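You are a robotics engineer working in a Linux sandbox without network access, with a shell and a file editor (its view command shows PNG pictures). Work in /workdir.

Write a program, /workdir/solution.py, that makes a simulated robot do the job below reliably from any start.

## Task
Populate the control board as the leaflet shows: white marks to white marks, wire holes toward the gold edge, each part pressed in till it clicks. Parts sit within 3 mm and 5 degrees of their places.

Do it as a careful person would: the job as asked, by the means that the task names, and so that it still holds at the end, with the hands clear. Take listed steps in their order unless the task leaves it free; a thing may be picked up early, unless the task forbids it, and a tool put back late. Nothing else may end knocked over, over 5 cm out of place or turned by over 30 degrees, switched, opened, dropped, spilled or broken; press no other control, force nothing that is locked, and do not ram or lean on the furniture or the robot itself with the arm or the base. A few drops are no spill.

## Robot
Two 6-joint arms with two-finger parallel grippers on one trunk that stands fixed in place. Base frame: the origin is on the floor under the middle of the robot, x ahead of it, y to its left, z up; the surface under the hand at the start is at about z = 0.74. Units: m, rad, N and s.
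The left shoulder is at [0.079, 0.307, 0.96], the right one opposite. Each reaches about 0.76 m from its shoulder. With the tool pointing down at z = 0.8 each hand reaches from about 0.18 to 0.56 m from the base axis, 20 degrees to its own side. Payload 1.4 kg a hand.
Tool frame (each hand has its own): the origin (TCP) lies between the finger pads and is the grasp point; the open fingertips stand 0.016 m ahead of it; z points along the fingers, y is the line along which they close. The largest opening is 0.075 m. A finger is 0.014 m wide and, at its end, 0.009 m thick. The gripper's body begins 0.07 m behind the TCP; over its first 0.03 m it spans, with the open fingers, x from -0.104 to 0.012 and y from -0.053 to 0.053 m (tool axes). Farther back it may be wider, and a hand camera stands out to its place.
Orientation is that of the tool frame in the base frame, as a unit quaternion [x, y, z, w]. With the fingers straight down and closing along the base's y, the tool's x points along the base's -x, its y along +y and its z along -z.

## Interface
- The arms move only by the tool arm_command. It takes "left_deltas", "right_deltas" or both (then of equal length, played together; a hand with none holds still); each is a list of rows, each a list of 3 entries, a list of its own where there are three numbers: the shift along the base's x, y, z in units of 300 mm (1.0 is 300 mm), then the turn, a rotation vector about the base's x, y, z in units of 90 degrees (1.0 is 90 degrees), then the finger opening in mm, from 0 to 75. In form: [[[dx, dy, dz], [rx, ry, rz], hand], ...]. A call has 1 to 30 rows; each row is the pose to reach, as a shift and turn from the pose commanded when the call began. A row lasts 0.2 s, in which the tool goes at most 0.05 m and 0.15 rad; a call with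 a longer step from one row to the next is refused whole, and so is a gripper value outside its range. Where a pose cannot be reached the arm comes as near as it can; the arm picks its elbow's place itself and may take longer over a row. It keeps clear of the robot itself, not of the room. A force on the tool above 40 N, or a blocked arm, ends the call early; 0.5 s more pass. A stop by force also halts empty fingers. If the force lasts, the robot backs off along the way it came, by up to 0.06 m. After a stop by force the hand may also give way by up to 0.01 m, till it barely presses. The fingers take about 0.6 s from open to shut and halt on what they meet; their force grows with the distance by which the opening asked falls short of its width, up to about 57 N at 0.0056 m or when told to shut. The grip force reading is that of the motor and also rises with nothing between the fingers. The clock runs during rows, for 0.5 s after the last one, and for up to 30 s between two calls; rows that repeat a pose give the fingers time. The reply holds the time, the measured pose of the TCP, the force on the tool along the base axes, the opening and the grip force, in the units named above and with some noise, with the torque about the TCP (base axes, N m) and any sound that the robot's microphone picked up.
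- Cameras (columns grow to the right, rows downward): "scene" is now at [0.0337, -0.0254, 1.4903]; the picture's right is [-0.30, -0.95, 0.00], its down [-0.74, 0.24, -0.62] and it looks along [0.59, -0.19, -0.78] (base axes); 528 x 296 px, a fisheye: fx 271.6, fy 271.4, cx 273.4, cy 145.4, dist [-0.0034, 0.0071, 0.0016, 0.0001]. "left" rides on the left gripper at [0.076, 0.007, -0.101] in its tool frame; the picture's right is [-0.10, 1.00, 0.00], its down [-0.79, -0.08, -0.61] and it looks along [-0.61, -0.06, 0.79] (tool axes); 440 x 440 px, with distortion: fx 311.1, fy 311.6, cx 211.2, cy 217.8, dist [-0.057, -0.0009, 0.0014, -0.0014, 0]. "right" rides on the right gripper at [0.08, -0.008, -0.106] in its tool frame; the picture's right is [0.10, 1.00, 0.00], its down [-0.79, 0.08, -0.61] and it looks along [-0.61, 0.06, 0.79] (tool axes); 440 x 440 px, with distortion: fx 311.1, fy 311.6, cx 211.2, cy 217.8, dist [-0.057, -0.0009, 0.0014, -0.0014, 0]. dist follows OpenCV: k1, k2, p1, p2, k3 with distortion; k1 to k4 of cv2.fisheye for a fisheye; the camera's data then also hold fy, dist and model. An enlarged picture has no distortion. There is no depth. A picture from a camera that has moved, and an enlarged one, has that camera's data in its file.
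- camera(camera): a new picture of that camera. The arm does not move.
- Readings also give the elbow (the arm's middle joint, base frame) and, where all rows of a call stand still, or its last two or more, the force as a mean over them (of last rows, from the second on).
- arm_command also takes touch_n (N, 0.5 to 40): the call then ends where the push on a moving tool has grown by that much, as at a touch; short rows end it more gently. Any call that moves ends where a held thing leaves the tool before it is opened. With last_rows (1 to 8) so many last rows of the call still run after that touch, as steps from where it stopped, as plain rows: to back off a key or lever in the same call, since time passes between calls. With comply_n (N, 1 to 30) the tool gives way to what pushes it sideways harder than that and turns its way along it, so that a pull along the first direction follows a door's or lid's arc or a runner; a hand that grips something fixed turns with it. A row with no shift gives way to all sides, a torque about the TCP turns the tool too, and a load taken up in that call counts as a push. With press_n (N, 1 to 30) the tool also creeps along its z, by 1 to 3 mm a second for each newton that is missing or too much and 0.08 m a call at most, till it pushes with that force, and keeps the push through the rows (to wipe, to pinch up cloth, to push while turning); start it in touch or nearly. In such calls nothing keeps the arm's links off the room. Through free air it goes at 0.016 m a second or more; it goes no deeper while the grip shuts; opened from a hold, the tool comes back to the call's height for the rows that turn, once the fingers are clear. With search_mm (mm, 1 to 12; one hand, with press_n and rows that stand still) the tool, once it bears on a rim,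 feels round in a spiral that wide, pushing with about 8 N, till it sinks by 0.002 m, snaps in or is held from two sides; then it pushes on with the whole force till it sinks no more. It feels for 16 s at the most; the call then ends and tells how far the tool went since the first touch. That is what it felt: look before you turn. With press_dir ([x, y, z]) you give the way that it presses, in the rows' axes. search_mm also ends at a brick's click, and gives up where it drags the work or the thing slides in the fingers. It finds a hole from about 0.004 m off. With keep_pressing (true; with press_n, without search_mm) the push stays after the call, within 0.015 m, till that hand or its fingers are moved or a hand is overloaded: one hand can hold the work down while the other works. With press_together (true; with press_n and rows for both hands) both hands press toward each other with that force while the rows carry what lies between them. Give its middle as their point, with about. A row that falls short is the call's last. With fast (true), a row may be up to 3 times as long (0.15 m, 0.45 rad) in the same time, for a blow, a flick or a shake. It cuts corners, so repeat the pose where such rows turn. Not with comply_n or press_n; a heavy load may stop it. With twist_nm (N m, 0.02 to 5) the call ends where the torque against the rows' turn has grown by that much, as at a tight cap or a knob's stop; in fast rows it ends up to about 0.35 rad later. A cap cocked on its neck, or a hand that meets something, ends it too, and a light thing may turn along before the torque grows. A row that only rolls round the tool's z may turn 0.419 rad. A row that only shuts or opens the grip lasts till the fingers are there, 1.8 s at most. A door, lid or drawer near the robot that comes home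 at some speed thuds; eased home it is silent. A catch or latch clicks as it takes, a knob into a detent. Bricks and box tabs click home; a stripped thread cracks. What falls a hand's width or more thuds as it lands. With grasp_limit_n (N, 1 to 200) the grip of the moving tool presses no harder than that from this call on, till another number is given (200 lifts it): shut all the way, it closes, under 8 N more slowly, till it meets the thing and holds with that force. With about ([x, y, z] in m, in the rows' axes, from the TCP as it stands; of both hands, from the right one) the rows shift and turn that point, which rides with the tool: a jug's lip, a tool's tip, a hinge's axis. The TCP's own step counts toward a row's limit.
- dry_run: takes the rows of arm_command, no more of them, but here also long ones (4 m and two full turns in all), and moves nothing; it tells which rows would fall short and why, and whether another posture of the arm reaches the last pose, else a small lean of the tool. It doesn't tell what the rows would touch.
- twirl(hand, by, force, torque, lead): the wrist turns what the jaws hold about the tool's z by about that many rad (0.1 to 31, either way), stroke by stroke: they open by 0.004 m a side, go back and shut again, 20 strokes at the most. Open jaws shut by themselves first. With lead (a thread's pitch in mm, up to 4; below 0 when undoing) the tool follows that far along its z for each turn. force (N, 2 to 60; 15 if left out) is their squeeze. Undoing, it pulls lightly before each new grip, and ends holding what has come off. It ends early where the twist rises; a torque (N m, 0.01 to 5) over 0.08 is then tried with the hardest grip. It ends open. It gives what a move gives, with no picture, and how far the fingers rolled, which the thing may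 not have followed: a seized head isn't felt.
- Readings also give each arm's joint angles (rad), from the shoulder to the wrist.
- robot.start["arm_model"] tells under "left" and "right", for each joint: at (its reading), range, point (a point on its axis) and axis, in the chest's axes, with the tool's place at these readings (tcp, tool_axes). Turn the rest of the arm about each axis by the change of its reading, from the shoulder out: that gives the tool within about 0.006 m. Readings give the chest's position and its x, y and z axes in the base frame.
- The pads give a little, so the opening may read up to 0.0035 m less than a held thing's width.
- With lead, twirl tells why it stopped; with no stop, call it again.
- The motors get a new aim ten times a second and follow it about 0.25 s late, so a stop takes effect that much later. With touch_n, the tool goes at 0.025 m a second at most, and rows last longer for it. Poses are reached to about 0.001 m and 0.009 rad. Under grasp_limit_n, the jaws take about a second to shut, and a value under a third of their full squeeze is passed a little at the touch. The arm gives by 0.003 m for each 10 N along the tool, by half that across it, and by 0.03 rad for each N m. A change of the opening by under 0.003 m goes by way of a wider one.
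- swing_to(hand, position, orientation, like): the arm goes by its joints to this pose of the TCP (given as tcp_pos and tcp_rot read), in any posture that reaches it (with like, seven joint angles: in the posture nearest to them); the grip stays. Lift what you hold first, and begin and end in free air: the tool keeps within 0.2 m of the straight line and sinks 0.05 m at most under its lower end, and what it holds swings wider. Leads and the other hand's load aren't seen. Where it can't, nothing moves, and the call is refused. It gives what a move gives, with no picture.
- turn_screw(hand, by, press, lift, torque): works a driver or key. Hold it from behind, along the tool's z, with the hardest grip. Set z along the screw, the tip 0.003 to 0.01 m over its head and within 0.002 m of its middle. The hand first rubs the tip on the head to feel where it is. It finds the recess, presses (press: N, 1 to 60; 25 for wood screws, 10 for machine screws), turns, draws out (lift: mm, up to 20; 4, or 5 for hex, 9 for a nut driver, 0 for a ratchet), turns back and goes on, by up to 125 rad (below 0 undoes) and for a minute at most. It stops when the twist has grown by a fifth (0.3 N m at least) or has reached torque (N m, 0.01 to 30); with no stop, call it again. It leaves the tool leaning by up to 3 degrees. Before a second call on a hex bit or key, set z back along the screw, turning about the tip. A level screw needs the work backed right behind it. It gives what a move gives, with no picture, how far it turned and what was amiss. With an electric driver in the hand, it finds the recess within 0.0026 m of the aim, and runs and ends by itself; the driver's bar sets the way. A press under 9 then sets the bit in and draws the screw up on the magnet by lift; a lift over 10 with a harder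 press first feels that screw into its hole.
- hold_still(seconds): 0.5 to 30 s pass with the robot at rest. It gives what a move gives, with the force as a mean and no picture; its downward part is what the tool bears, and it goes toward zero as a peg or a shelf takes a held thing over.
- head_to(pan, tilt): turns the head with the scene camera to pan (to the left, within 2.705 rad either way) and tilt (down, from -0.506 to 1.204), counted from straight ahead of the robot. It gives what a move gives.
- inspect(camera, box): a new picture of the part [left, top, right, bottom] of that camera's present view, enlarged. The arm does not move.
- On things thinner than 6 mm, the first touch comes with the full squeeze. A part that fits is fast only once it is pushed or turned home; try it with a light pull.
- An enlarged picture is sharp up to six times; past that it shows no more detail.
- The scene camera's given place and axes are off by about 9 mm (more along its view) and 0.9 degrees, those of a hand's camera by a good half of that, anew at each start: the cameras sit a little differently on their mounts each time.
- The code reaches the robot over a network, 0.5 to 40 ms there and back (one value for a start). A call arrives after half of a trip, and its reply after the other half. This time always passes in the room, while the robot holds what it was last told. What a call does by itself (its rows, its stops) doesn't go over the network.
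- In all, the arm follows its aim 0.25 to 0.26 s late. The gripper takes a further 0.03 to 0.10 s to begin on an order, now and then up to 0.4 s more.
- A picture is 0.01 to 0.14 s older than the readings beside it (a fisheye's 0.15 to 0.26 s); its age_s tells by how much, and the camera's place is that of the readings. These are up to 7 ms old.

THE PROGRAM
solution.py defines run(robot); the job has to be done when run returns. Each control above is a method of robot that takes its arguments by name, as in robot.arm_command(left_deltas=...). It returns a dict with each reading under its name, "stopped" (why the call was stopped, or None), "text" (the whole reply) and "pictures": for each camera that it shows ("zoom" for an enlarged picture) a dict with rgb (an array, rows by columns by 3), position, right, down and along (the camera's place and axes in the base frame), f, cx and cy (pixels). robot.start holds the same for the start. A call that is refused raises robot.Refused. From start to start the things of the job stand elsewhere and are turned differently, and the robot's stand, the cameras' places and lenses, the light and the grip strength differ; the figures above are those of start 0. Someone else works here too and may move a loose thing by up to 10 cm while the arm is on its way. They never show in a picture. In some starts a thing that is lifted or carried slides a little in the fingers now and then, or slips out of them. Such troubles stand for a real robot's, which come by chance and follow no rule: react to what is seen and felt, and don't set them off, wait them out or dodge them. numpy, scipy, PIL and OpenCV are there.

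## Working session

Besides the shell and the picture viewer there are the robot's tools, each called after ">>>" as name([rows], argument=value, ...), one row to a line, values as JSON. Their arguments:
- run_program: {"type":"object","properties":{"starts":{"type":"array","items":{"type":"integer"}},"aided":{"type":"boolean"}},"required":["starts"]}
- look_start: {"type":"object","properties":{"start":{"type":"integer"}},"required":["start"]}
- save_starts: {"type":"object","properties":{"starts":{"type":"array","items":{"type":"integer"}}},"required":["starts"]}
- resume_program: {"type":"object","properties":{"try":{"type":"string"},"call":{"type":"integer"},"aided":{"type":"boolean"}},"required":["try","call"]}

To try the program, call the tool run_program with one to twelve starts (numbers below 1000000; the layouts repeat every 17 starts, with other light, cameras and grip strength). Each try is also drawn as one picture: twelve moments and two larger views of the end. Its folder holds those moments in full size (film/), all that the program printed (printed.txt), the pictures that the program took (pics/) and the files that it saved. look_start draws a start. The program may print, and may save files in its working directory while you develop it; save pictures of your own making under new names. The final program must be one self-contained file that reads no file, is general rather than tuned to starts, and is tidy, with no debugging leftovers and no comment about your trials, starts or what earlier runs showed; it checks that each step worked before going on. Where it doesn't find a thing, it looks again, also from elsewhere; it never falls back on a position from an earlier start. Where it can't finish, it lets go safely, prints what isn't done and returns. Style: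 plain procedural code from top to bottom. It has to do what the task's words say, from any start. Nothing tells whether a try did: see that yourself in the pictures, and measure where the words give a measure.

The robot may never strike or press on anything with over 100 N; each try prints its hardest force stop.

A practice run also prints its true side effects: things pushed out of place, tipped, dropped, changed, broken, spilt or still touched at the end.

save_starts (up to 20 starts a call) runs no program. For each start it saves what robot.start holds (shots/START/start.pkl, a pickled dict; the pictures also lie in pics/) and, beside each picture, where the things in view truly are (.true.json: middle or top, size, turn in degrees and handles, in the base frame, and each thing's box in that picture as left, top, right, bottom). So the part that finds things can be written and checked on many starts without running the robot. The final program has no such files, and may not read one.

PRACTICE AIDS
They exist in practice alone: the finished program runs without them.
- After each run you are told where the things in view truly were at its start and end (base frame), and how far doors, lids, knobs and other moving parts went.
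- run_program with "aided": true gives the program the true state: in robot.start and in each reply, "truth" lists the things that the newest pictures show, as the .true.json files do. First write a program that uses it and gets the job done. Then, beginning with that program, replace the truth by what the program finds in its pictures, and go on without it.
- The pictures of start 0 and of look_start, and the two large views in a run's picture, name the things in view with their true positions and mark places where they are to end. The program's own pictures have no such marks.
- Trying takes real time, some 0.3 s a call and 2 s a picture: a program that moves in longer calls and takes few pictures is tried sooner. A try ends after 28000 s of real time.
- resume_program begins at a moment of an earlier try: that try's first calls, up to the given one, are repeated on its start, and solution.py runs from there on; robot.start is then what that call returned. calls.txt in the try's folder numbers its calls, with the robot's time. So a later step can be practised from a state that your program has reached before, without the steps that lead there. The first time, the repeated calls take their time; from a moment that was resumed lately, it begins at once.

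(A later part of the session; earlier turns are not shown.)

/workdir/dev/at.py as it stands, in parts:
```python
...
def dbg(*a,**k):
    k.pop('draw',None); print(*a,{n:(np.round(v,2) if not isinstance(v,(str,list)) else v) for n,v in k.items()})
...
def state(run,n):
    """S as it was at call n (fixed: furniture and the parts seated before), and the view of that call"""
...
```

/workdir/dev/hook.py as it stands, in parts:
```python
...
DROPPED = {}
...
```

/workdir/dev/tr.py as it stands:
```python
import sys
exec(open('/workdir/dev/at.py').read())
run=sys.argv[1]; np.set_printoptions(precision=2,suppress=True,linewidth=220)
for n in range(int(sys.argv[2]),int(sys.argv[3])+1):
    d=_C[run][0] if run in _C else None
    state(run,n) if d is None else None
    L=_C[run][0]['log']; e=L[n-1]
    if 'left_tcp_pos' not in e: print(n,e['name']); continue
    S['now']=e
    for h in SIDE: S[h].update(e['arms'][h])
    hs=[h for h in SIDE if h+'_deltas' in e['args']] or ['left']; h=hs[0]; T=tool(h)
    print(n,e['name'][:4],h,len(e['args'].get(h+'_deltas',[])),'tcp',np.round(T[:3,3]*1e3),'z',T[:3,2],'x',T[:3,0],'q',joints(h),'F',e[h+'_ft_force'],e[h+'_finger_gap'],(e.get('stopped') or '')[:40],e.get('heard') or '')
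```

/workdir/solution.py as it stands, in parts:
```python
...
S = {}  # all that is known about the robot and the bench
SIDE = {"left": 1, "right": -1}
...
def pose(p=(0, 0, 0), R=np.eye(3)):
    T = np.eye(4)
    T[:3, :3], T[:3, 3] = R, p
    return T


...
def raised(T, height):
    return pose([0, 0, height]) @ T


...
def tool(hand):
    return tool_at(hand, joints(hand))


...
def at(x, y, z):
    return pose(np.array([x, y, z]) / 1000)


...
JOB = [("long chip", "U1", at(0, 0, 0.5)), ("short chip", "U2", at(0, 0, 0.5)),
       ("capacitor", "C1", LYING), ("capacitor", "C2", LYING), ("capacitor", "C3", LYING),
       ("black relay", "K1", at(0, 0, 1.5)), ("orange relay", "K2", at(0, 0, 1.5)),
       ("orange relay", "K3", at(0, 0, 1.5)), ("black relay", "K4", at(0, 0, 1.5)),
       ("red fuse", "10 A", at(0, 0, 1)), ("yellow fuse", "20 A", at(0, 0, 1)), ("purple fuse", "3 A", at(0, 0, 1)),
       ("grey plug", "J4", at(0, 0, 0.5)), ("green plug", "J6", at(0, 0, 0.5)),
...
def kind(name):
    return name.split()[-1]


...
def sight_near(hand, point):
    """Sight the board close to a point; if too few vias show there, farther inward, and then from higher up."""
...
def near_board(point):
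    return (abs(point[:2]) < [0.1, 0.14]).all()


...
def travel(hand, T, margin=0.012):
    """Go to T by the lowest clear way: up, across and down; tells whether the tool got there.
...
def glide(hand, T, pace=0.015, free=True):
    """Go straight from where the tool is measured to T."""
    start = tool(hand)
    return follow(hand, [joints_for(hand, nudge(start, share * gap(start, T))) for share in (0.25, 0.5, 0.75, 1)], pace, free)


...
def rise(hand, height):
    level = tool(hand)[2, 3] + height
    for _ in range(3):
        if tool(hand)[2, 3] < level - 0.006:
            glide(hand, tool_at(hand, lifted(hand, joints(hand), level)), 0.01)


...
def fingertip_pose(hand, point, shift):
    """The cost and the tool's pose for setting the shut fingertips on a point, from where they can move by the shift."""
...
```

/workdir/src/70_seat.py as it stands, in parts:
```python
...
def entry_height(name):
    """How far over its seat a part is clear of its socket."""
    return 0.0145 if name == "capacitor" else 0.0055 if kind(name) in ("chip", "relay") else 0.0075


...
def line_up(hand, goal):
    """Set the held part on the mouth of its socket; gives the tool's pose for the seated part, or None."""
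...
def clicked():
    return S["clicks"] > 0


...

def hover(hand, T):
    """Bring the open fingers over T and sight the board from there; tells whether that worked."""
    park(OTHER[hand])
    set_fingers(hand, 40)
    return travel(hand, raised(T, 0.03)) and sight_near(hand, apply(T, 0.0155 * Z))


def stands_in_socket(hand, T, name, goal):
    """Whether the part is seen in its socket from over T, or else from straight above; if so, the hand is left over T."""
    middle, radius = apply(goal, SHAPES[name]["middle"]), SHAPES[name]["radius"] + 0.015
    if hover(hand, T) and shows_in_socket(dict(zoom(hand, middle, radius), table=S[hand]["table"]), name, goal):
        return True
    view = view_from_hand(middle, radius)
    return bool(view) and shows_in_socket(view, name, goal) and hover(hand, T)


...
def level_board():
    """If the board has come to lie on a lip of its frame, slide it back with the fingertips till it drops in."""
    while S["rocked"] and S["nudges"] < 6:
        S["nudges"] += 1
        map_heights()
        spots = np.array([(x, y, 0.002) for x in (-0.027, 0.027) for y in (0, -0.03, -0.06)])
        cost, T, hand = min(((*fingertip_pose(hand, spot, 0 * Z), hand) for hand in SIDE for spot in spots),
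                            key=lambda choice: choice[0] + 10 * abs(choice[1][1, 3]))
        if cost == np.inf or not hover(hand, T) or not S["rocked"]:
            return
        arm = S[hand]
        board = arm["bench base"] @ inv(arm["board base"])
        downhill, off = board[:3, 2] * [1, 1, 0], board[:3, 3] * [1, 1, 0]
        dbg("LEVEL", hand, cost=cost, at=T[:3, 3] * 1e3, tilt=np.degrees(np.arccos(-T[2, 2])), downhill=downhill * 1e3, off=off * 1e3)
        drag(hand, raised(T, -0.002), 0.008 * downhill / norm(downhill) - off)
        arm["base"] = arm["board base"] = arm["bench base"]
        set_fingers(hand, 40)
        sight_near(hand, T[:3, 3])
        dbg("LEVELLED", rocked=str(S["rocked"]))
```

```bash
cd /workdir; sed -i 's/def hover(hand, T)/def poise(hand, T)/; s/if hover(hand, T) and/if poise(hand, T) and/; s/and hover(hand, T)$/and poise(hand, T)/; s/not hover(hand, T)/not poise(hand, T)/' src/70_seat.py; grep -n "hover\|poise" src/70_seat.py | cut -c1-80
cat > dev/test_hook.py <<'E'


# ======== forced troubles for a short test
ROCK = False
del JOB[7:]
_let_go2 = let_go
def let_go(hand, least=0):
    k = kind(S[hand]["held"]["name"])
    if clicked() and near_board(tool(hand)[:3, 3]) and k not in DROPPED and k in ("relay", "capacitor"):
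        DROPPED[k] = 1; T = tool(hand); d = np.array([DROPPED["rng"].uniform(0.006, 0.03) * (1 if k == "relay" else -1), DROPPED["rng"].uniform(-0.004, 0.004), 0])
        dbg("ROCK", d=d * 1e3)
        glide(hand, raised(T, 0.012), 0.005); glide(hand, pose(d) @ raised(T, 0.012), 0.005); glide(hand, pose(d) @ raised(T, 0.004), 0.005); S["clicks"] = 1
        _let_go2(hand, least); rise(hand, 0.035); sight_near(hand, tool(hand)[:3, 3])
    else:
        _let_go2(hand, least)
_insert = insert
def insert(hand, goal):
    if len(S["steps"]) in (6, 3) and len(S["steps"]) not in DROPPED:
        DROPPED[len(S["steps"])] = 1; held = S[hand]["held"]; entry = entry_height(held["name"])
        travel(hand, raised(goal @ held["grasp"], entry + 0.008)); dbg("HALF")
        return line_up(hand, goal) is not None
    return _insert(hand, goal)
_shows = shows_in_socket
def shows_in_socket(view, name, goal):
    return _shows(view, name, goal) and S["now"]["left_finger_gap"] + S["now"]["right_finger_gap"] > 0 and "blinded" in view
_vfh = view_from_hand
def view_from_hand(*a):
    view = _vfh(*a)
    return view and dict(view, blinded=True)
_run2 = run
def run(robot):
    _run2(robot)
    raise RuntimeError("test build: ends here on purpose")
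E
./mk.sh; cat > tmp/t17.py <<'E'
exec(open('/workdir/dev/at.py').read())
import time
for run in ('046_start142','046_start144','046_start148'):
  for n in (200,400,640):
    state(run,n); t=time.time()
    spots = np.array([(x, y, 0.002) for x in (-0.027, 0.027) for y in (0, -0.03, -0.06)])
    cost, T, hand = min(((*fingertip_pose(hand, spot, 0 * Z), hand) for hand in SIDE for spot in spots), key=lambda choice: choice[0] + 10 * abs(choice[1][1, 3]))
    print(run,n,len(S['steps']),round(cost,2),hand,(T[:3,3]*1e3).round(),np.degrees(np.arccos(-T[2,2])).round(),round(time.time()-t,2))
E
OMP_NUM_THREADS=1 timeout 200 python3 tmp/t17.py; ./mk.sh; cat dev/test_hook.py >> solution.py; OMP_NUM_THREADS=1 python3 -c "import solution"
```

```text
149:def poise(hand, T):
159:    if poise(hand, T) and shows_in_socket(dict(zoom(hand, middle, radius), t
162:    return bool(view) and shows_in_socket(view, name, goal) and poise(hand, 
207:        if cost == np.inf or not poise(hand, T) or not S["rocked"]:
046_start142 200 12 0.0 left [27.  0. 18.] 0.0 0.83
046_start142 400 7 0.05 left [27. -3. 18.] 10.0 0.92
046_start142 640 1 0.05 left [27. -3. 18.] 10.0 0.9
046_start144 200 13 0.05 left [28.  3. 18.] 10.0 0.73
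046_start144 400 8 0.05 left [27. -3. 18.] 10.0 0.76
046_start144 640 4 0.05 left [27. -3. 18.] 10.0 0.77
046_start148 200 14 0.0 right [27. -0. 18.] 0.0 0.81
046_start148 400 9 0.05 left [27. -3. 18.] 10.0 0.83
046_start148 640 2 0.05 left [27. -3. 18.] 10.0 1.02
```

>>> run_program(starts=[161,150,142,148,152,145])

```text
start 161: the program crashed; ended at 800 s after 485 calls; force stops 0; side effects: none; picture: runs/048_start161/film.png
truly, at the start (base frame, m): long chip middle [0.654, 0.113, 0.745], turned -1.0 degrees; short chip middle [0.401, 0.349, 0.745], turned 88.0 degrees; round blue capacitor middle [0.53, -0.11, 0.767], turned -144.0 degrees; round blue capacitor middle [0.53, -0.16, 0.767], turned -144.0 degrees; round blue capacitor middle [0.53, -0.21, 0.767], turned -144.0 degrees; black plug-in relay middle [0.416, 0.42, 0.755], turned -152.0 degrees; orange plug-in relay middle [0.59, 0.517, 0.755], turned -154.0 degrees; orange plug-in relay middle [0.465, 0.459, 0.755], turned -168.0 degrees; black plug-in relay middle [0.518, 0.357, 0.755], turned -164.0 degrees; red plug-in fuse middle [0.585, -0.111, 0.743], turned -161.0 degrees; yellow plug-in fuse middle [0.628, -0.24, 0.743], turned 63.0 degrees; purple plug-in fuse middle [0.628, 0.056, 0.743], turned 1.0 degrees; green terminal plug middle [0.474, -0.214, 0.751], turned 150.0 degrees; grey terminal plug middle [0.493, -0.269, 0.751], turned -15.0 degrees; white spacer middle [0.551, -0.062, 0.754], turned 116.0 degrees; white spacer middle [0.373, -0.055, 0.754], turned -143.0 degrees
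truly, at the end (base frame, m): long chip middle [0.503, 0.192, 0.767], turned -93.0 degrees; short chip middle [0.498, 0.101, 0.766], turned -94.0 degrees; round blue capacitor middle [0.449, 0.151, 0.772], turned -93.0 degrees; round blue capacitor middle [0.445, 0.087, 0.772], turned -93.0 degrees; round blue capacitor middle [0.452, 0.214, 0.773], turned -93.0 degrees; black plug-in relay middle [0.416, 0.42, 0.755], turned -152.0 degrees; orange plug-in relay middle [0.59, 0.517, 0.755], turned -154.0 degrees; orange plug-in relay middle [0.56, 0.174, 0.777], turned -93.0 degrees; black plug-in relay middle [0.563, 0.22, 0.777], turned -92.0 degrees; purple plug-in fuse middle [0.628, 0.056, 0.743], turned 1.0 degrees; green terminal plug middle [0.474, -0.214, 0.751], turned 150.0 degrees; display module middle [0.549, 0.415, 0.745], turned -168.0 degrees
Traceback (most recent call last):
  File "solution.py", line 2299, in run
    raise RuntimeError("test build: ends here on purpose")
RuntimeError: test build: ends here on purpose

start 150: the program crashed; ended at 672 s after 399 calls; force stops 0; side effects: none; picture: runs/048_start150/film.png
truly, at the start (base frame, m): long chip middle [0.42, 0.341, 0.745], turned 2.0 degrees; short chip middle [0.436, 0.121, 0.745], turned 116.0 degrees; round blue capacitor middle [0.43, -0.31, 0.767], turned -144.0 degrees; round blue capacitor middle [0.43, -0.36, 0.767], turned -144.0 degrees; round blue capacitor middle [0.43, -0.41, 0.767], turned -144.0 degrees; black plug-in relay middle [0.29, 0.194, 0.755], turned 44.0 degrees; orange plug-in relay middle [0.322, 0.099, 0.755], turned 109.0 degrees; orange plug-in relay middle [0.407, 0.249, 0.755], turned 54.0 degrees; black plug-in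 relay middle [0.276, -0.01, 0.755], turned 81.0 degrees; red plug-in fuse middle [0.516, -0.249, 0.743], turned -53.0 degrees; yellow plug-in fuse middle [0.614, -0.08, 0.743], turned 148.0 degrees; purple plug-in fuse middle [0.564, -0.436, 0.743], turned 24.0 degrees; green terminal plug middle [0.472, -0.275, 0.751], turned -91.0 degrees; grey terminal plug middle [0.552, -0.086, 0.751], turned 42.0 degrees; white spacer middle [0.267, 0.097, 0.754], turned 105.0 degrees; white spacer middle [0.434, -0.248, 0.754], turned 126.0 degrees
truly, at the end (base frame, m): long chip middle [0.39, -0.012, 0.763], turned -90.0 degrees; short chip middle [0.39, -0.102, 0.762], turned -90.0 degrees; round blue capacitor middle [0.338, 0.007, 0.767], turned -90.0 degrees; round blue capacitor middle [0.338, -0.121, 0.767], turned -90.0 degrees; round blue capacitor middle [0.338, -0.057, 0.767], turned -90.0 degrees; black plug-in relay middle [0.449, 0.02, 0.773], turned 90.0 degrees; orange plug-in relay middle [0.333, 0.098, 0.755], turned 86.0 degrees; orange plug-in relay middle [0.449, -0.027, 0.772], turned 90.0 degrees; black plug-in relay middle [0.276, -0.01, 0.755], turned 81.0 degrees; red plug-in fuse middle [0.516, -0.249, 0.743], turned -53.0 degrees; yellow plug-in fuse middle [0.614, -0.08, 0.743], turned 148.0 degrees; green terminal plug middle [0.472, -0.275, 0.751], turned -91.0 degrees; grey terminal plug middle [0.552, -0.086, 0.751], turned 42.0 degrees; white spacer middle [0.434, -0.248, 0.754], turned 126.0 degrees; display module middle [0.298, 0.283, 0.745], turned -103.0 degrees
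Traceback (most recent call last):
  File "solution.py", line 2299, in run
    raise RuntimeError("test build: ends here on purpose")
RuntimeError: test build: ends here on purpose

start 142: the program crashed; ended at 713 s after 420 calls; force stops 0; side effects: none; picture: runs/048_start142/film.png
truly, at the start (base frame, m): long chip middle [0.429, 0.459, 0.745], turned -145.0 degrees; short chip middle [0.261, 0.429, 0.745], turned -34.0 degrees; round blue capacitor middle [0.38, -0.11, 0.767], turned -144.0 degrees; round blue capacitor middle [0.38, -0.16, 0.767], turned -144.0 degrees; round blue capacitor middle [0.38, -0.21, 0.767], turned -144.0 degrees; black plug-in relay middle [0.244, 0.322, 0.755], turned -75.0 degrees; orange plug-in relay middle [0.537, 0.508, 0.755], turned 77.0 degrees; orange plug-in relay middle [0.639, 0.35, 0.755], turned -122.0 degrees; black plug-in relay middle [0.545, 0.228, 0.755], turned 7.0 degrees; red plug-in fuse middle [0.223, -0.067, 0.743], turned -164.0 degrees; yellow plug-in fuse middle [0.205, 0.006, 0.743], turned 100.0 degrees; purple plug-in fuse middle [0.247, -0.202, 0.743], turned -61.0 degrees; green terminal plug middle [0.536, -0.001, 0.751], turned -86.0 degrees; grey terminal plug middle [0.218, -0.245, 0.751], turned -81.0 degrees; white spacer middle [0.392, -0.065, 0.754], turned -77.0 degrees; white spacer middle [0.421, -0.25, 0.754], turned 81.0 degrees
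truly, at the end (base frame, m): long chip middle [0.365, 0.188, 0.768], turned -93.0 degrees; short chip middle [0.36, 0.098, 0.766], turned -93.0 degrees; round blue capacitor middle [0.314, 0.211, 0.772], turned -93.0 degrees; round blue capacitor middle [0.307, 0.083, 0.771], turned -93.0 degrees; round blue capacitor middle [0.311, 0.147, 0.772], turned -93.0 degrees; black plug-in relay middle [0.244, 0.322, 0.755], turned -75.0 degrees; orange plug-in relay middle [0.537, 0.508, 0.755], turned 77.0 degrees; orange plug-in relay middle [0.422, 0.171, 0.777], turned -93.0 degrees; black plug-in relay middle [0.424, 0.218, 0.777], turned -91.0 degrees; red plug-in fuse middle [0.223, -0.067, 0.743], turned -164.0 degrees; yellow plug-in fuse middle [0.205, 0.006, 0.743], turned 100.0 degrees; purple plug-in fuse middle [0.247, -0.202, 0.743], turned -61.0 degrees; green terminal plug middle [0.536, -0.001, 0.751], turned -86.0 degrees; grey terminal plug middle [0.218, -0.245, 0.751], turned -81.0 degrees; white spacer middle [0.392, -0.064, 0.754], turned -79.0 degrees; display module middle [0.478, 0.359, 0.745], turned -102.0 degrees
Traceback (most recent call last):
  File "solution.py", line 2299, in run
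    raise RuntimeError("test build: ends here on purpose")
RuntimeError: test build: ends here on purpose

start 148: the program crashed; ended at 675 s after 384 calls; force stops 0; side effects: none; picture: runs/048_start148/film.png
truly, at the start (base frame, m): long chip middle [0.517, 0.082, 0.745], turned 54.0 degrees; short chip middle [0.425, 0.175, 0.745], turned -149.0 degrees; round blue capacitor middle [0.38, -0.31, 0.767], turned -144.0 degrees; round blue capacitor middle [0.38, -0.36, 0.767], turned -144.0 degrees; round blue capacitor middle [0.38, -0.41, 0.767], turned -144.0 degrees; black plug-in relay middle [0.445, 0.331, 0.755], turned 88.0 degrees; orange plug-in relay middle [0.589, 0.248, 0.755], turned -50.0 degrees; orange plug-in relay middle [0.42, 0.248, 0.755], turned 68.0 degrees; black plug-in relay middle [0.354, 0.209, 0.755], turned 95.0 degrees; red plug-in fuse middle [0.233, -0.279, 0.743], turned 159.0 degrees; yellow plug-in fuse middle [0.398, -0.255, 0.743], turned -45.0 degrees; purple plug-in fuse middle [0.267, -0.468, 0.743], turned 83.0 degrees; green terminal plug middle [0.478, -0.431, 0.751], turned 119.0 degrees; grey terminal plug middle [0.22, -0.439, 0.751], turned -163.0 degrees; white spacer middle [0.462, -0.27, 0.754], turned 90.0 degrees; white spacer middle [0.482, -0.202, 0.754], turned -92.0 degrees
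truly, at the end (base frame, m): long chip middle [0.34, -0.012, 0.763], turned -90.0 degrees; short chip middle [0.34, -0.102, 0.761], turned -90.0 degrees; round blue capacitor middle [0.288, -0.119, 0.766], turned -90.0 degrees; round blue capacitor middle [0.288, -0.055, 0.766], turned -90.0 degrees; round blue capacitor middle [0.288, 0.008, 0.766], turned -90.0 degrees; black plug-in relay middle [0.445, 0.331, 0.755], turned 88.0 degrees; orange plug-in relay middle [0.589, 0.248, 0.755], turned -50.0 degrees; orange plug-in relay middle [0.398, -0.025, 0.772], turned 90.0 degrees; black plug-in relay middle [0.398, 0.02, 0.772], turned 90.0 degrees; red plug-in fuse middle [0.233, -0.279, 0.743], turned 159.0 degrees; yellow plug-in fuse middle [0.398, -0.255, 0.743], turned -45.0 degrees; purple plug-in fuse middle [0.267, -0.468, 0.743], turned 83.0 degrees; green terminal plug middle [0.478, -0.431, 0.751], turned 119.0 degrees; grey terminal plug middle [0.22, -0.439, 0.751], turned -163.0 degrees; display module middle [0.262, 0.098, 0.745], turned 8.0 degrees
Traceback (most recent call last):
  File "solution.py", line 2299, in run
    raise RuntimeError("test build: ends here on purpose")
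RuntimeError: test build: ends here on purpose

start 152: the program crashed; ended at 655 s after 374 calls; force stops 0; side effects: none; picture: runs/048_start152/film.png
truly, at the start (base frame, m): long chip middle [0.51, 0.385, 0.745], turned 7.0 degrees; short chip middle [0.393, 0.3, 0.745], turned 124.0 degrees; round blue capacitor middle [0.48, -0.26, 0.767], turned -144.0 degrees; round blue capacitor middle [0.48, -0.31, 0.767], turned -144.0 degrees; round blue capacitor middle [0.48, -0.36, 0.767], turned -144.0 degrees; black plug-in relay middle [0.634, 0.058, 0.755], turned 178.0 degrees; orange plug-in relay middle [0.396, 0.155, 0.755], turned -179.0 degrees; orange plug-in relay middle [0.402, 0.226, 0.755], turned -76.0 degrees; black plug-in relay middle [0.415, 0.363, 0.755], turned -62.0 degrees; red plug-in fuse middle [0.647, -0.375, 0.743], turned 43.0 degrees; yellow plug-in fuse middle [0.604, 0.008, 0.743], turned 76.0 degrees; purple plug-in fuse middle [0.483, -0.409, 0.743], turned -56.0 degrees; green terminal plug middle [0.64, -0.174, 0.751], turned 115.0 degrees; grey terminal plug middle [0.571, -0.203, 0.751], turned -105.0 degrees; white spacer middle [0.53, -0.21, 0.754], turned -62.0 degrees; white spacer middle [0.57, 0.064, 0.754], turned 57.0 degrees
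truly, at the end (base frame, m): long chip middle [0.44, 0.039, 0.761], turned -90.0 degrees; short chip middle [0.44, -0.052, 0.761], turned -90.0 degrees; round blue capacitor middle [0.388, 0.058, 0.768], turned -90.0 degrees; round blue capacitor middle [0.388, -0.07, 0.766], turned -90.0 degrees; round blue capacitor middle [0.388, -0.006, 0.766], turned -90.0 degrees; black plug-in relay middle [0.634, 0.058, 0.755], turned 178.0 degrees; orange plug-in relay middle [0.497, 0.024, 0.772], turned -90.0 degrees; orange plug-in relay middle [0.423, 0.207, 0.755], turned -121.0 degrees; black plug-in relay middle [0.498, 0.07, 0.772], turned -89.0 degrees; yellow plug-in fuse middle [0.604, 0.008, 0.743], turned 76.0 degrees; green terminal plug middle [0.64, -0.174, 0.751], turned 115.0 degrees; grey terminal plug middle [0.571, -0.203, 0.751], turned -105.0 degrees; white spacer middle [0.529, -0.21, 0.754], turned -60.0 degrees; white spacer middle [0.57, 0.064, 0.754], turned 57.0 degrees; display module middle [0.556, 0.19, 0.745], turned 89.0 degrees
Traceback (most recent call last):
  File "solution.py", line 2299, in run
    raise RuntimeError("test build: ends here on purpose")
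RuntimeError: test build: ends here on purpose

start 145: the program crashed; ended at 649 s after 375 calls; force stops 1, the hardest at 40 N; side effects: none; picture: runs/048_start145/film.png
truly, at the start (base frame, m): long chip middle [0.387, 0.157, 0.745], turned -21.0 degrees; short chip middle [0.399, 0.252, 0.745], turned -105.0 degrees; round blue capacitor middle [0.53, -0.26, 0.767], turned -144.0 degrees; round blue capacitor middle [0.53, -0.31, 0.767], turned -144.0 degrees; round blue capacitor middle [0.53, -0.36, 0.767], turned -144.0 degrees; black plug-in relay middle [0.665, 0.052, 0.755], turned -22.0 degrees; orange plug-in relay middle [0.545, 0.346, 0.755], turned 144.0 degrees; orange plug-in relay middle [0.542, 0.191, 0.755], turned 106.0 degrees; black plug-in relay middle [0.457, 0.236, 0.755], turned 93.0 degrees; red plug-in fuse middle [0.49, -0.23, 0.743], turned 45.0 degrees; yellow plug-in fuse middle [0.451, -0.291, 0.745], turned 123.0 degrees; purple plug-in fuse middle [0.419, -0.431, 0.743], turned 126.0 degrees; green terminal plug middle [0.378, -0.204, 0.751], turned -161.0 degrees; white spacer middle [0.517, 0.149, 0.754], turned 65.0 degrees; display module middle [0.628, 0.245, 0.745], turned -84.0 degrees
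truly, at the end (base frame, m): long chip middle [0.49, 0.038, 0.763], turned -90.0 degrees; short chip middle [0.49, -0.052, 0.761], turned -90.0 degrees; round blue capacitor middle [0.438, -0.07, 0.766], turned -90.0 degrees; round blue capacitor middle [0.438, -0.006, 0.766], turned -90.0 degrees; round blue capacitor middle [0.438, 0.058, 0.768], turned -90.0 degrees; black plug-in relay middle [0.551, 0.07, 0.774], turned -91.0 degrees; orange plug-in relay middle [0.545, 0.346, 0.755], turned 144.0 degrees; orange plug-in relay middle [0.548, 0.024, 0.772], turned 90.0 degrees; black plug-in relay middle [0.457, 0.236, 0.755], turned 93.0 degrees; purple plug-in fuse middle [0.366, -0.456, 0.743], turned 126.0 degrees; green terminal plug middle [0.378, -0.204, 0.751], turned -161.0 degrees; white spacer middle [0.582, 0.154, 0.754], turned -53.0 degrees; white spacer middle [0.517, 0.149, 0.754], turned 65.0 degrees; display module middle [0.628, 0.245, 0.745], turned -84.0 degrees
Traceback (most recent call last):
  File "solution.py", line 2299, in run
    raise RuntimeError("test build: ends here on purpose")
RuntimeError: test build: ends here on purpose
```

```bash
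cd /workdir; cp tmp/solution_tidy_047.py solution.py; for s in 161 150 142 148 152 145; do echo == $s; grep -E "ROCK|LEVEL|HALF|stands|thumb|LOST|left clicked=False| ! .*(force|pop)" runs/048_start$s/dbg.txt | sed 's/  */ /g' | cut -c1-125; done
```

```text
== 161
114 HALF
135 stands score=0.80 miss=[ 0.6 -0.3 3.8] turned=39.54
140 stands score=0.83 miss=[ 0. -0.9 4.6] turned=8.98
144 thumb cost=0.00 tilt=-0.00
262 ROCK d=[-8.8 3.9 0. ]
275 LEVEL left cost=0.05 at=[27.7 2.6 18.2] tilt=10.00 downhill=[26.4 -0.7 0. ] off=[-9.8 -0.7 0. ]
287 LEVELLED rocked=False
337 stands score=0.78 miss=[1.3 1.6 0.4] turned=9.29
344 stands score=0.85 miss=[-0. 0.1 2.7] turned=62.74
350 thumb cost=0.64 tilt=-30.00
387 HALF
404 stands score=0.87 miss=[1.2 1. 5.1] turned=8.38
410 stands score=0.86 miss=[ 0.4 -0.3 6.2] turned=42.23
415 thumb cost=0.38 tilt=-20.00
452 ROCK d=[11.4 -2.8 0. ]
== 150
134 HALF
150 stands score=0.75 miss=[ 0.9 -1. 3.8] turned=159.26
156 stands score=0.88 miss=[ 0.2 -1.7 4.7] turned=101.43
161 thumb cost=0.00 tilt=-0.00
200 ROCK d=[-12.4 2.4 0. ]
213 LEVEL right cost=0.00 at=[27. -0. 17.5] tilt=0.00 downhill=[29.7 0.1 0. ] off=[-12.1 -0.7 0. ]
224 LEVELLED rocked=False
286 HALF
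322 stands score=0.87 miss=[1.2 0.3 4. ] turned=18.80
326 stands score=0.87 miss=[-0.1 -0.5 6.7] turned=17.42
329 thumb cost=0.00 tilt=-0.00
362 ROCK d=[17.7 -2.8 0. ]
== 142
113 stands score=0.76 miss=[ 0.2 -0.4 1.4] turned=36.57
117 stands score=0.92 miss=[ 0.2 -0.4 1.5] turned=19.22
120 thumb cost=0.00 tilt=-0.00
138 HALF
152 stands score=0.73 miss=[ 0.2 -1.2 3.8] turned=11.81
156 stands score=0.86 miss=[ 0.1 -1. 3.3] turned=13.53
159 thumb cost=0.00 tilt=-0.00
204 ROCK d=[-16.1 -0.1 0. ]
220 LEVEL left cost=0.00 at=[27. 0. 17.5] tilt=0.00 downhill=[29. -1.2 0. ] off=[-15.5 -0.9 0. ]
231 LEVELLED rocked=False
294 stands score=0.85 miss=[ 0.3 -0.6 2.5] turned=19.42
301 stands score=0.88 miss=[-0.1 0. 2.9] turned=83.09
307 thumb cost=0.00 tilt=-0.00
336 HALF
349 stands score=0.87 miss=[ 0.1 -1.1 8. ] turned=48.20
355 stands score=0.86 miss=[ 0. -1.1 8.5] turned=24.51
360 thumb cost=0.00 tilt=-0.00
388 ROCK d=[26.9 -0.7 0. ]
== 148
92 HALF
109 stands score=0.73 miss=[0.8 0.5 3.8] turned=11.77
113 stands score=0.89 miss=[ 0.4 -0.1 4.3] turned=17.54
116 thumb cost=0.00 tilt=-0.00
171 stands score=0.82 miss=[-0.2 -1.1 4.3] turned=39.49
177 stands score=0.85 miss=[-0.2 -1.3 7.6] turned=85.26
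182 thumb cost=0.00 tilt=-0.00
240 stands score=0.85 miss=[-0.2 0.7 3.4] turned=55.48
244 stands score=0.87 miss=[-0.1 0.4 2.2] turned=27.47
247 thumb cost=0.00 tilt=-0.00
285 HALF
297 stands score=0.84 miss=[1.4 0.7 5.1] turned=67.83
303 stands score=0.84 miss=[ 0.3 -0.2 11.3] turned=127.72
308 thumb cost=0.00 tilt=-0.00
334 ROCK d=[7.8 2. 0. ]
347 LEVEL right cost=0.00 at=[27. -0. 17.5] tilt=0.00 downhill=[-34.5 -1. 0. ] off=[4.4 0.8 0. ]
358 LEVELLED rocked=False
== 152
114 HALF
131 stands score=0.77 miss=[-1.1 -1.7 2.6] turned=26.99
138 stands score=0.80 miss=[-0.1 -1.1 3.9] turned=35.86
144 thumb cost=0.05 tilt=10.00
189 ROCK d=[-11.2 -3.2 0. ]
202 LEVEL right cost=0.05 at=[27.7 2.6 18.2] tilt=10.00 downhill=[27.6 -2.1 0. ] off=[-13.3 -1. 0. ]
213 LEVELLED rocked=False
271 HALF
281 stands score=0.85 miss=[-0.8 1. 7.9] turned=68.04
287 stands score=0.85 miss=[-1.3 1.2 7.3] turned=56.12
292 thumb cost=0.00 tilt=-0.00
318 ROCK d=[ 7.5 -1.6 0. ]
331 LEVEL right cost=0.05 at=[27.7 2.6 18.2] tilt=10.00 downhill=[-34. -1.6 0. ] off=[6.4 0.7 0. ]
344 LEVELLED rocked=False
== 145
99 HALF
112 stands score=0.67 miss=[0.9 2.4 2.2] turned=86.89
119 stands score=0.73 miss=[-0.1 1.3 6.5] turned=33.24
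125 thumb cost=0.47 tilt=-30.00
138 stands score=0.71 miss=[ 1. -3. 0.5] turned=114.16
145 stands score=0.74 miss=[-0.5 1.1 3.1] turned=52.00
151 thumb cost=0.47 tilt=-30.00
206 ROCK d=[-10.7 -4. 0. ]
222 LEVEL left cost=0.21 at=[-27.1 0. 18.4] tilt=20.00 downhill=[28.6 2.8 0. ] off=[-10.5 -1.1 0. ]
229 ! None stopped in row 3 (left hand): the force on the tool passed its limit at 40 N (the readings are from after the stop
233 LEVELLED rocked=False
294 HALF
304 stands score=0.87 miss=[ 1.5 -1.1 5.3] turned=43.71
309 stands score=0.87 miss=[ 0.4 -0.7 6.1] turned=20.88
313 thumb cost=0.00 tilt=-0.00
345 ROCK d=[18.7 1.6 0. ]
```

```bash
cd /workdir; python3 dev/tr.py 048_start145 224 231 | cut -c1-170; python3 dev/tr.py 048_start142 222 229 | cut -c1-170; python3 dev/tr.py 048_start148 349 356 | cut -c1-170; python3 dev/tr.py 048_start152 204 211 | cut -c1-170
```

```text
224 arm_ left 4 tcp [-27.   1.  21.] z [ 0.34  0.   -0.94] x [-0.94 -0.   -0.34] q [0.72 1.05 1.02 0.84 1.8  0.72] F [2.5, -1.5, 0.7] 0.0002  
225 arm_ left 5 tcp [-27.   0.  17.] z [ 0.34  0.   -0.94] x [-0.94  0.   -0.34] q [0.72 1.06 1.03 0.83 1.8  0.72] F [-2.8, 3.5, 1.9] 0.0002  
226 arm_ left 4 tcp [-27.   2.  16.] z [ 0.34  0.   -0.94] x [-0.94  0.   -0.34] q [0.72 1.06 1.02 0.84 1.8  0.71] F [-0.6, -0.1, 8.5] 0.0002  
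227 arm_ left 4 tcp [-22.   2.  17.] z [ 0.34  0.01 -0.94] x [-0.94  0.01 -0.34] q [0.71 1.08 0.98 0.86 1.8  0.7 ] F [-4.8, 2.1, 6.2] 0.0002  
228 arm_ left 4 tcp [-17.   3.  16.] z [ 0.34  0.01 -0.94] x [-0.94  0.01 -0.34] q [0.7  1.1  0.94 0.88 1.8  0.69] F [-7.9, 4.4, 8.2] 0.0002  
229 arm_ left 4 tcp [-14.   2.  15.] z [ 0.33  0.   -0.94] x [-0.94  0.01 -0.33] q [0.7  1.12 0.91 0.89 1.79 0.69] F [0.7, -0.7, 0.3] 0.0002 stopped in row 3 (left hand):
230 arm_ left 3 tcp [-14.   2.  15.] z [ 0.33  0.   -0.94] x [-0.94  0.01 -0.33] q [0.7  1.12 0.91 0.89 1.79 0.69] F [0.4, -0.9, 0.1] 0.0002  
231 arm_ left 7 tcp [-13.   3.  53.] z [ 0.33  0.   -0.94] x [-0.94  0.01 -0.33] q [0.7  1.09 0.83 1.   1.79 0.69] F [-0.7, 0.1, 0.4] 0.0002  
222 arm_ left 4 tcp [27. -0. 20.] z [-0.01 -0.   -1.  ] x [ 0.  1. -0.] q [ 0.63  0.69  1.75  0.8   1.54 -1.01] F [-0.5, 0.5, 0.9] 0.0002  
223 arm_ left 5 tcp [26.  0. 16.] z [ 0.  0. -1.] x [0. 1. 0.] q [ 0.63  0.69  1.76  0.78  1.54 -1.  ] F [0.6, -0.4, 4.0] 0.0002  
224 arm_ left 4 tcp [26.  1. 15.] z [ 0.  0. -1.] x [0. 1. 0.] q [ 0.63  0.69  1.77  0.78  1.54 -1.  ] F [-0.7, 1.1, 8.9] 0.0002  
225 arm_ left 4 tcp [36.  1. 16.] z [ 0.01  0.   -1.  ] x [0. 1. 0.] q [ 0.62  0.71  1.73  0.79  1.55 -1.02] F [-2.5, 0.8, 7.2] 0.0002  
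226 arm_ left 4 tcp [40.  1. 16.] z [-0.    0.01 -1.  ] x [0.   1.   0.01] q [ 0.61  0.73  1.7   0.82  1.55 -1.02] F [-4.9, 0.1, 9.0] 0.0002  
227 arm_ left 4 tcp [46.  0. 14.] z [-0.    0.01 -1.  ] x [0.   1.   0.01] q [ 0.6   0.75  1.66  0.83  1.55 -1.03] F [-6.5, 1.1, 8.3] 0.0002  
228 arm_ left 3 tcp [45. -0. 15.] z [-0.01  0.01 -1.  ] x [0.   1.   0.01] q [ 0.61  0.75  1.66  0.83  1.55 -1.03] F [0.7, -1.1, 2.8] 0.0002  
229 arm_ left 7 tcp [47. -1. 51.] z [ 0.  0. -1.] x [-0.  1.  0.] q [ 0.6   0.68  1.62  0.94  1.55 -1.03] F [0.0, -0.3, -1.5] 0.0002  
349 arm_ right 4 tcp [28.  1. 21.] z [-0. -0. -1.] x [ 0. -1.  0.] q [ 0.7   0.69  1.73  0.67  1.51 -0.81] F [0.4, -0.4, 0.3] 0.0001  
350 arm_ right 3 tcp [27.  0. 20.] z [-0.  0. -1.] x [-0. -1. -0.] q [ 0.7   0.68  1.74  0.66  1.51 -0.8 ] F [2.0, 0.4, -0.1] 0.0001  
351 arm_ right 5 tcp [25. -1. 15.] z [ 0.  0. -1.] x [ 0. -1. -0.] q [ 0.7   0.69  1.76  0.64  1.51 -0.81] F [-2.2, -0.3, 4.1] 0.0001  
352 arm_ right 4 tcp [25. -0. 15.] z [ 0.    0.01 -1.  ] x [ 0.   -1.   -0.01] q [ 0.7   0.69  1.76  0.63  1.51 -0.81] F [0.8, 0.6, 5.8] 0.0001  
353 arm_ right 4 tcp [21. -0. 15.] z [ 0.01  0.01 -1.  ] x [ 0.   -1.   -0.01] q [ 0.71  0.67  1.78  0.62  1.51 -0.8 ] F [3.2, 0.0, 4.3] 0.0001  
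354 arm_ right 4 tcp [13. -1. 13.] z [-0.    0.01 -1.  ] x [ 0.   -1.   -0.01] q [ 0.72  0.67  1.81  0.6   1.51 -0.79] F [3.8, 0.4, 4.0] 0.0001  
355 arm_ right 3 tcp [16. -2. 14.] z [ 0.01  0.01 -1.  ] x [ 0.   -1.   -0.01] q [ 0.72  0.66  1.81  0.6   1.52 -0.79] F [-0.5, 1.0, 0.9] 0.0001  
356 arm_ right 7 tcp [17. -1. 52.] z [ 0.01  0.01 -1.  ] x [ 0.   -1.   -0.01] q [ 0.72  0.58  1.77  0.72  1.52 -0.79] F [0.1, 0.0, -1.1] 0.0001  
204 arm_ right 5 tcp [27.  2. 22.] z [ 0.04  0.16 -0.99] x [-0.26 -0.95 -0.17] q [ 0.61  1.    1.13  0.88  1.42 -0.65] F [-0.3, -0.4, 0.6] 0.0001  
205 arm_ right 5 tcp [28.  2. 17.] z [ 0.05  0.17 -0.99] x [-0.26 -0.95 -0.17] q [ 0.61  1.    1.14  0.86  1.42 -0.66] F [0.5, 0.2, 4.5] 0.0001  
206 arm_ right 4 tcp [28.  2. 16.] z [ 0.05  0.17 -0.98] x [-0.26 -0.95 -0.17] q [ 0.61  1.    1.15  0.85  1.41 -0.66] F [-2.4, -0.8, 8.1] 0.0001  
207 arm_ right 4 tcp [37.  2. 16.] z [ 0.06  0.16 -0.98] x [-0.26 -0.95 -0.17] q [ 0.61  1.03  1.09  0.87  1.42 -0.66] F [-2.3, 0.5, 7.3] 0.0001  
208 arm_ right 4 tcp [41.  2. 16.] z [ 0.05  0.16 -0.99] x [-0.26 -0.95 -0.17] q [ 0.6   1.05  1.06  0.9   1.42 -0.67] F [-5.3, -1.5, 7.3] 0.0001  
209 arm_ right 4 tcp [49.  2. 15.] z [ 0.05  0.16 -0.99] x [-0.26 -0.95 -0.17] q [ 0.59  1.08  0.99  0.93  1.42 -0.68] F [-5.9, -1.2, 6.7] 0.0001  
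210 arm_ right 3 tcp [48.  4. 17.] z [ 0.05  0.17 -0.98] x [-0.26 -0.95 -0.18] q [ 0.59  1.08  0.99  0.93  1.42 -0.68] F [1.9, 1.9, 3.0] 0.0001  
211 arm_ right 7 tcp [48.  4. 52.] z [ 0.05  0.17 -0.98] x [-0.26 -0.95 -0.18] q [ 0.59  1.04  0.93  1.03  1.42 -0.68] F [-0.9, -0.9, -1.8] 0.0001  
```

```bash
cd /workdir; sed -i 's/0.008 \* downhill \/ norm(downhill)/0.005 * downhill \/ norm(downhill)/' src/70_seat.py; python3 dev/final.py; diff tmp/solution_tidy_047.py solution.py; OMP_NUM_THREADS=1 python3 -c "import solution"
```

```text
unused local survey hints
2121 lines; longest 147 ; over 130: 14
935a936,939
>         if rocked or S["rocked"]:
>             other = S[OTHER[hand]]
>             other["board base"] = arm["base"] @ np.linalg.inv(arm["bench base"]) @ other["bench base"]
>         S["rocked"] = rocked
994,995c998,999
<     S.update(robot=robot, now=start, lens=start["pictures"], scene=np.eye(4), clicks=0, searches=0, loose=[], misses=[],
<              fixed=[{"name": "frame", "T": np.eye(4)}],
---
>     S.update(robot=robot, now=start, lens=start["pictures"], scene=np.eye(4), clicks=0, searches=0, rocked=False, nudges=0,
>              loose=[], misses=[], fixed=[{"name": "frame", "T": np.eye(4)}],
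1917,1918c1921,1922
< def stands_in_socket(hand, name, goal):
<     """Whether the hand's camera shows the part in its socket, or upright on the socket's mouth."""
---
> def shows_in_socket(view, name, goal):
>     """Whether the view shows the part in its socket, or upright on the socket's mouth."""
1921,1923d1924
<     if not sight_near(hand, middle):
<         return False
<     view = dict(zoom(hand, middle, body["radius"] + 0.015), table=S[hand]["table"])
1931a1933,1948
> def poise(hand, T):
>     """Bring the open fingers over T and sight the board from there; tells whether that worked."""
>     park(OTHER[hand])
>     set_fingers(hand, 40)
>     return travel(hand, raised(T, 0.03)) and sight_near(hand, apply(T, 0.0155 * Z))
> 
> 
> def stands_in_socket(hand, T, name, goal):
>     """Whether the part is seen in its socket from over T, or else from straight above; if so, the hand is left over T."""
>     middle, radius = apply(goal, SHAPES[name]["middle"]), SHAPES[name]["radius"] + 0.015
>     if poise(hand, T) and shows_in_socket(dict(zoom(hand, middle, radius), table=S[hand]["table"]), name, goal):
>         return True
>     view = view_from_hand(middle, radius)
>     return bool(view) and shows_in_socket(view, name, goal) and poise(hand, T)
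> 
> 
1939d1955
<         park(OTHER[hand])
1941,1942c1957
<         set_fingers(hand, 40)
<         if clicked() or cost == np.inf or not travel(hand, raised(T, 0.03)) or not stands_in_socket(hand, name, goal):
---
>         if clicked() or cost == np.inf or not stands_in_socket(hand, T, name, goal):
1964a1980,1998
> def level_board():
>     """If the board has come to lie on a lip of its frame, slide it back with the fingertips till it drops in."""
>     while S["rocked"] and S["nudges"] < 6:
>         S["nudges"] += 1
>         map_heights()
>         spots = np.array([(x, y, 0.002) for x in (-0.027, 0.027) for y in (0, -0.03, -0.06)])
>         cost, T, hand = min(((*fingertip_pose(hand, spot, 0 * Z), hand) for hand in SIDE for spot in spots),
>                             key=lambda choice: choice[0] + 10 * abs(choice[1][1, 3]))
>         if cost == np.inf or not poise(hand, T) or not S["rocked"]:
>             return
>         arm = S[hand]
>         board = arm["bench base"] @ inv(arm["board base"])
>         downhill, off = board[:3, 2] * [1, 1, 0], board[:3, 3] * [1, 1, 0]
>         drag(hand, raised(T, -0.002), 0.005 * downhill / norm(downhill) - off)
>         arm["base"] = arm["board base"] = arm["bench base"]
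>         set_fingers(hand, 40)
>         sight_near(hand, T[:3, 3])
> 
> 
2077a2112
>             level_board()
```

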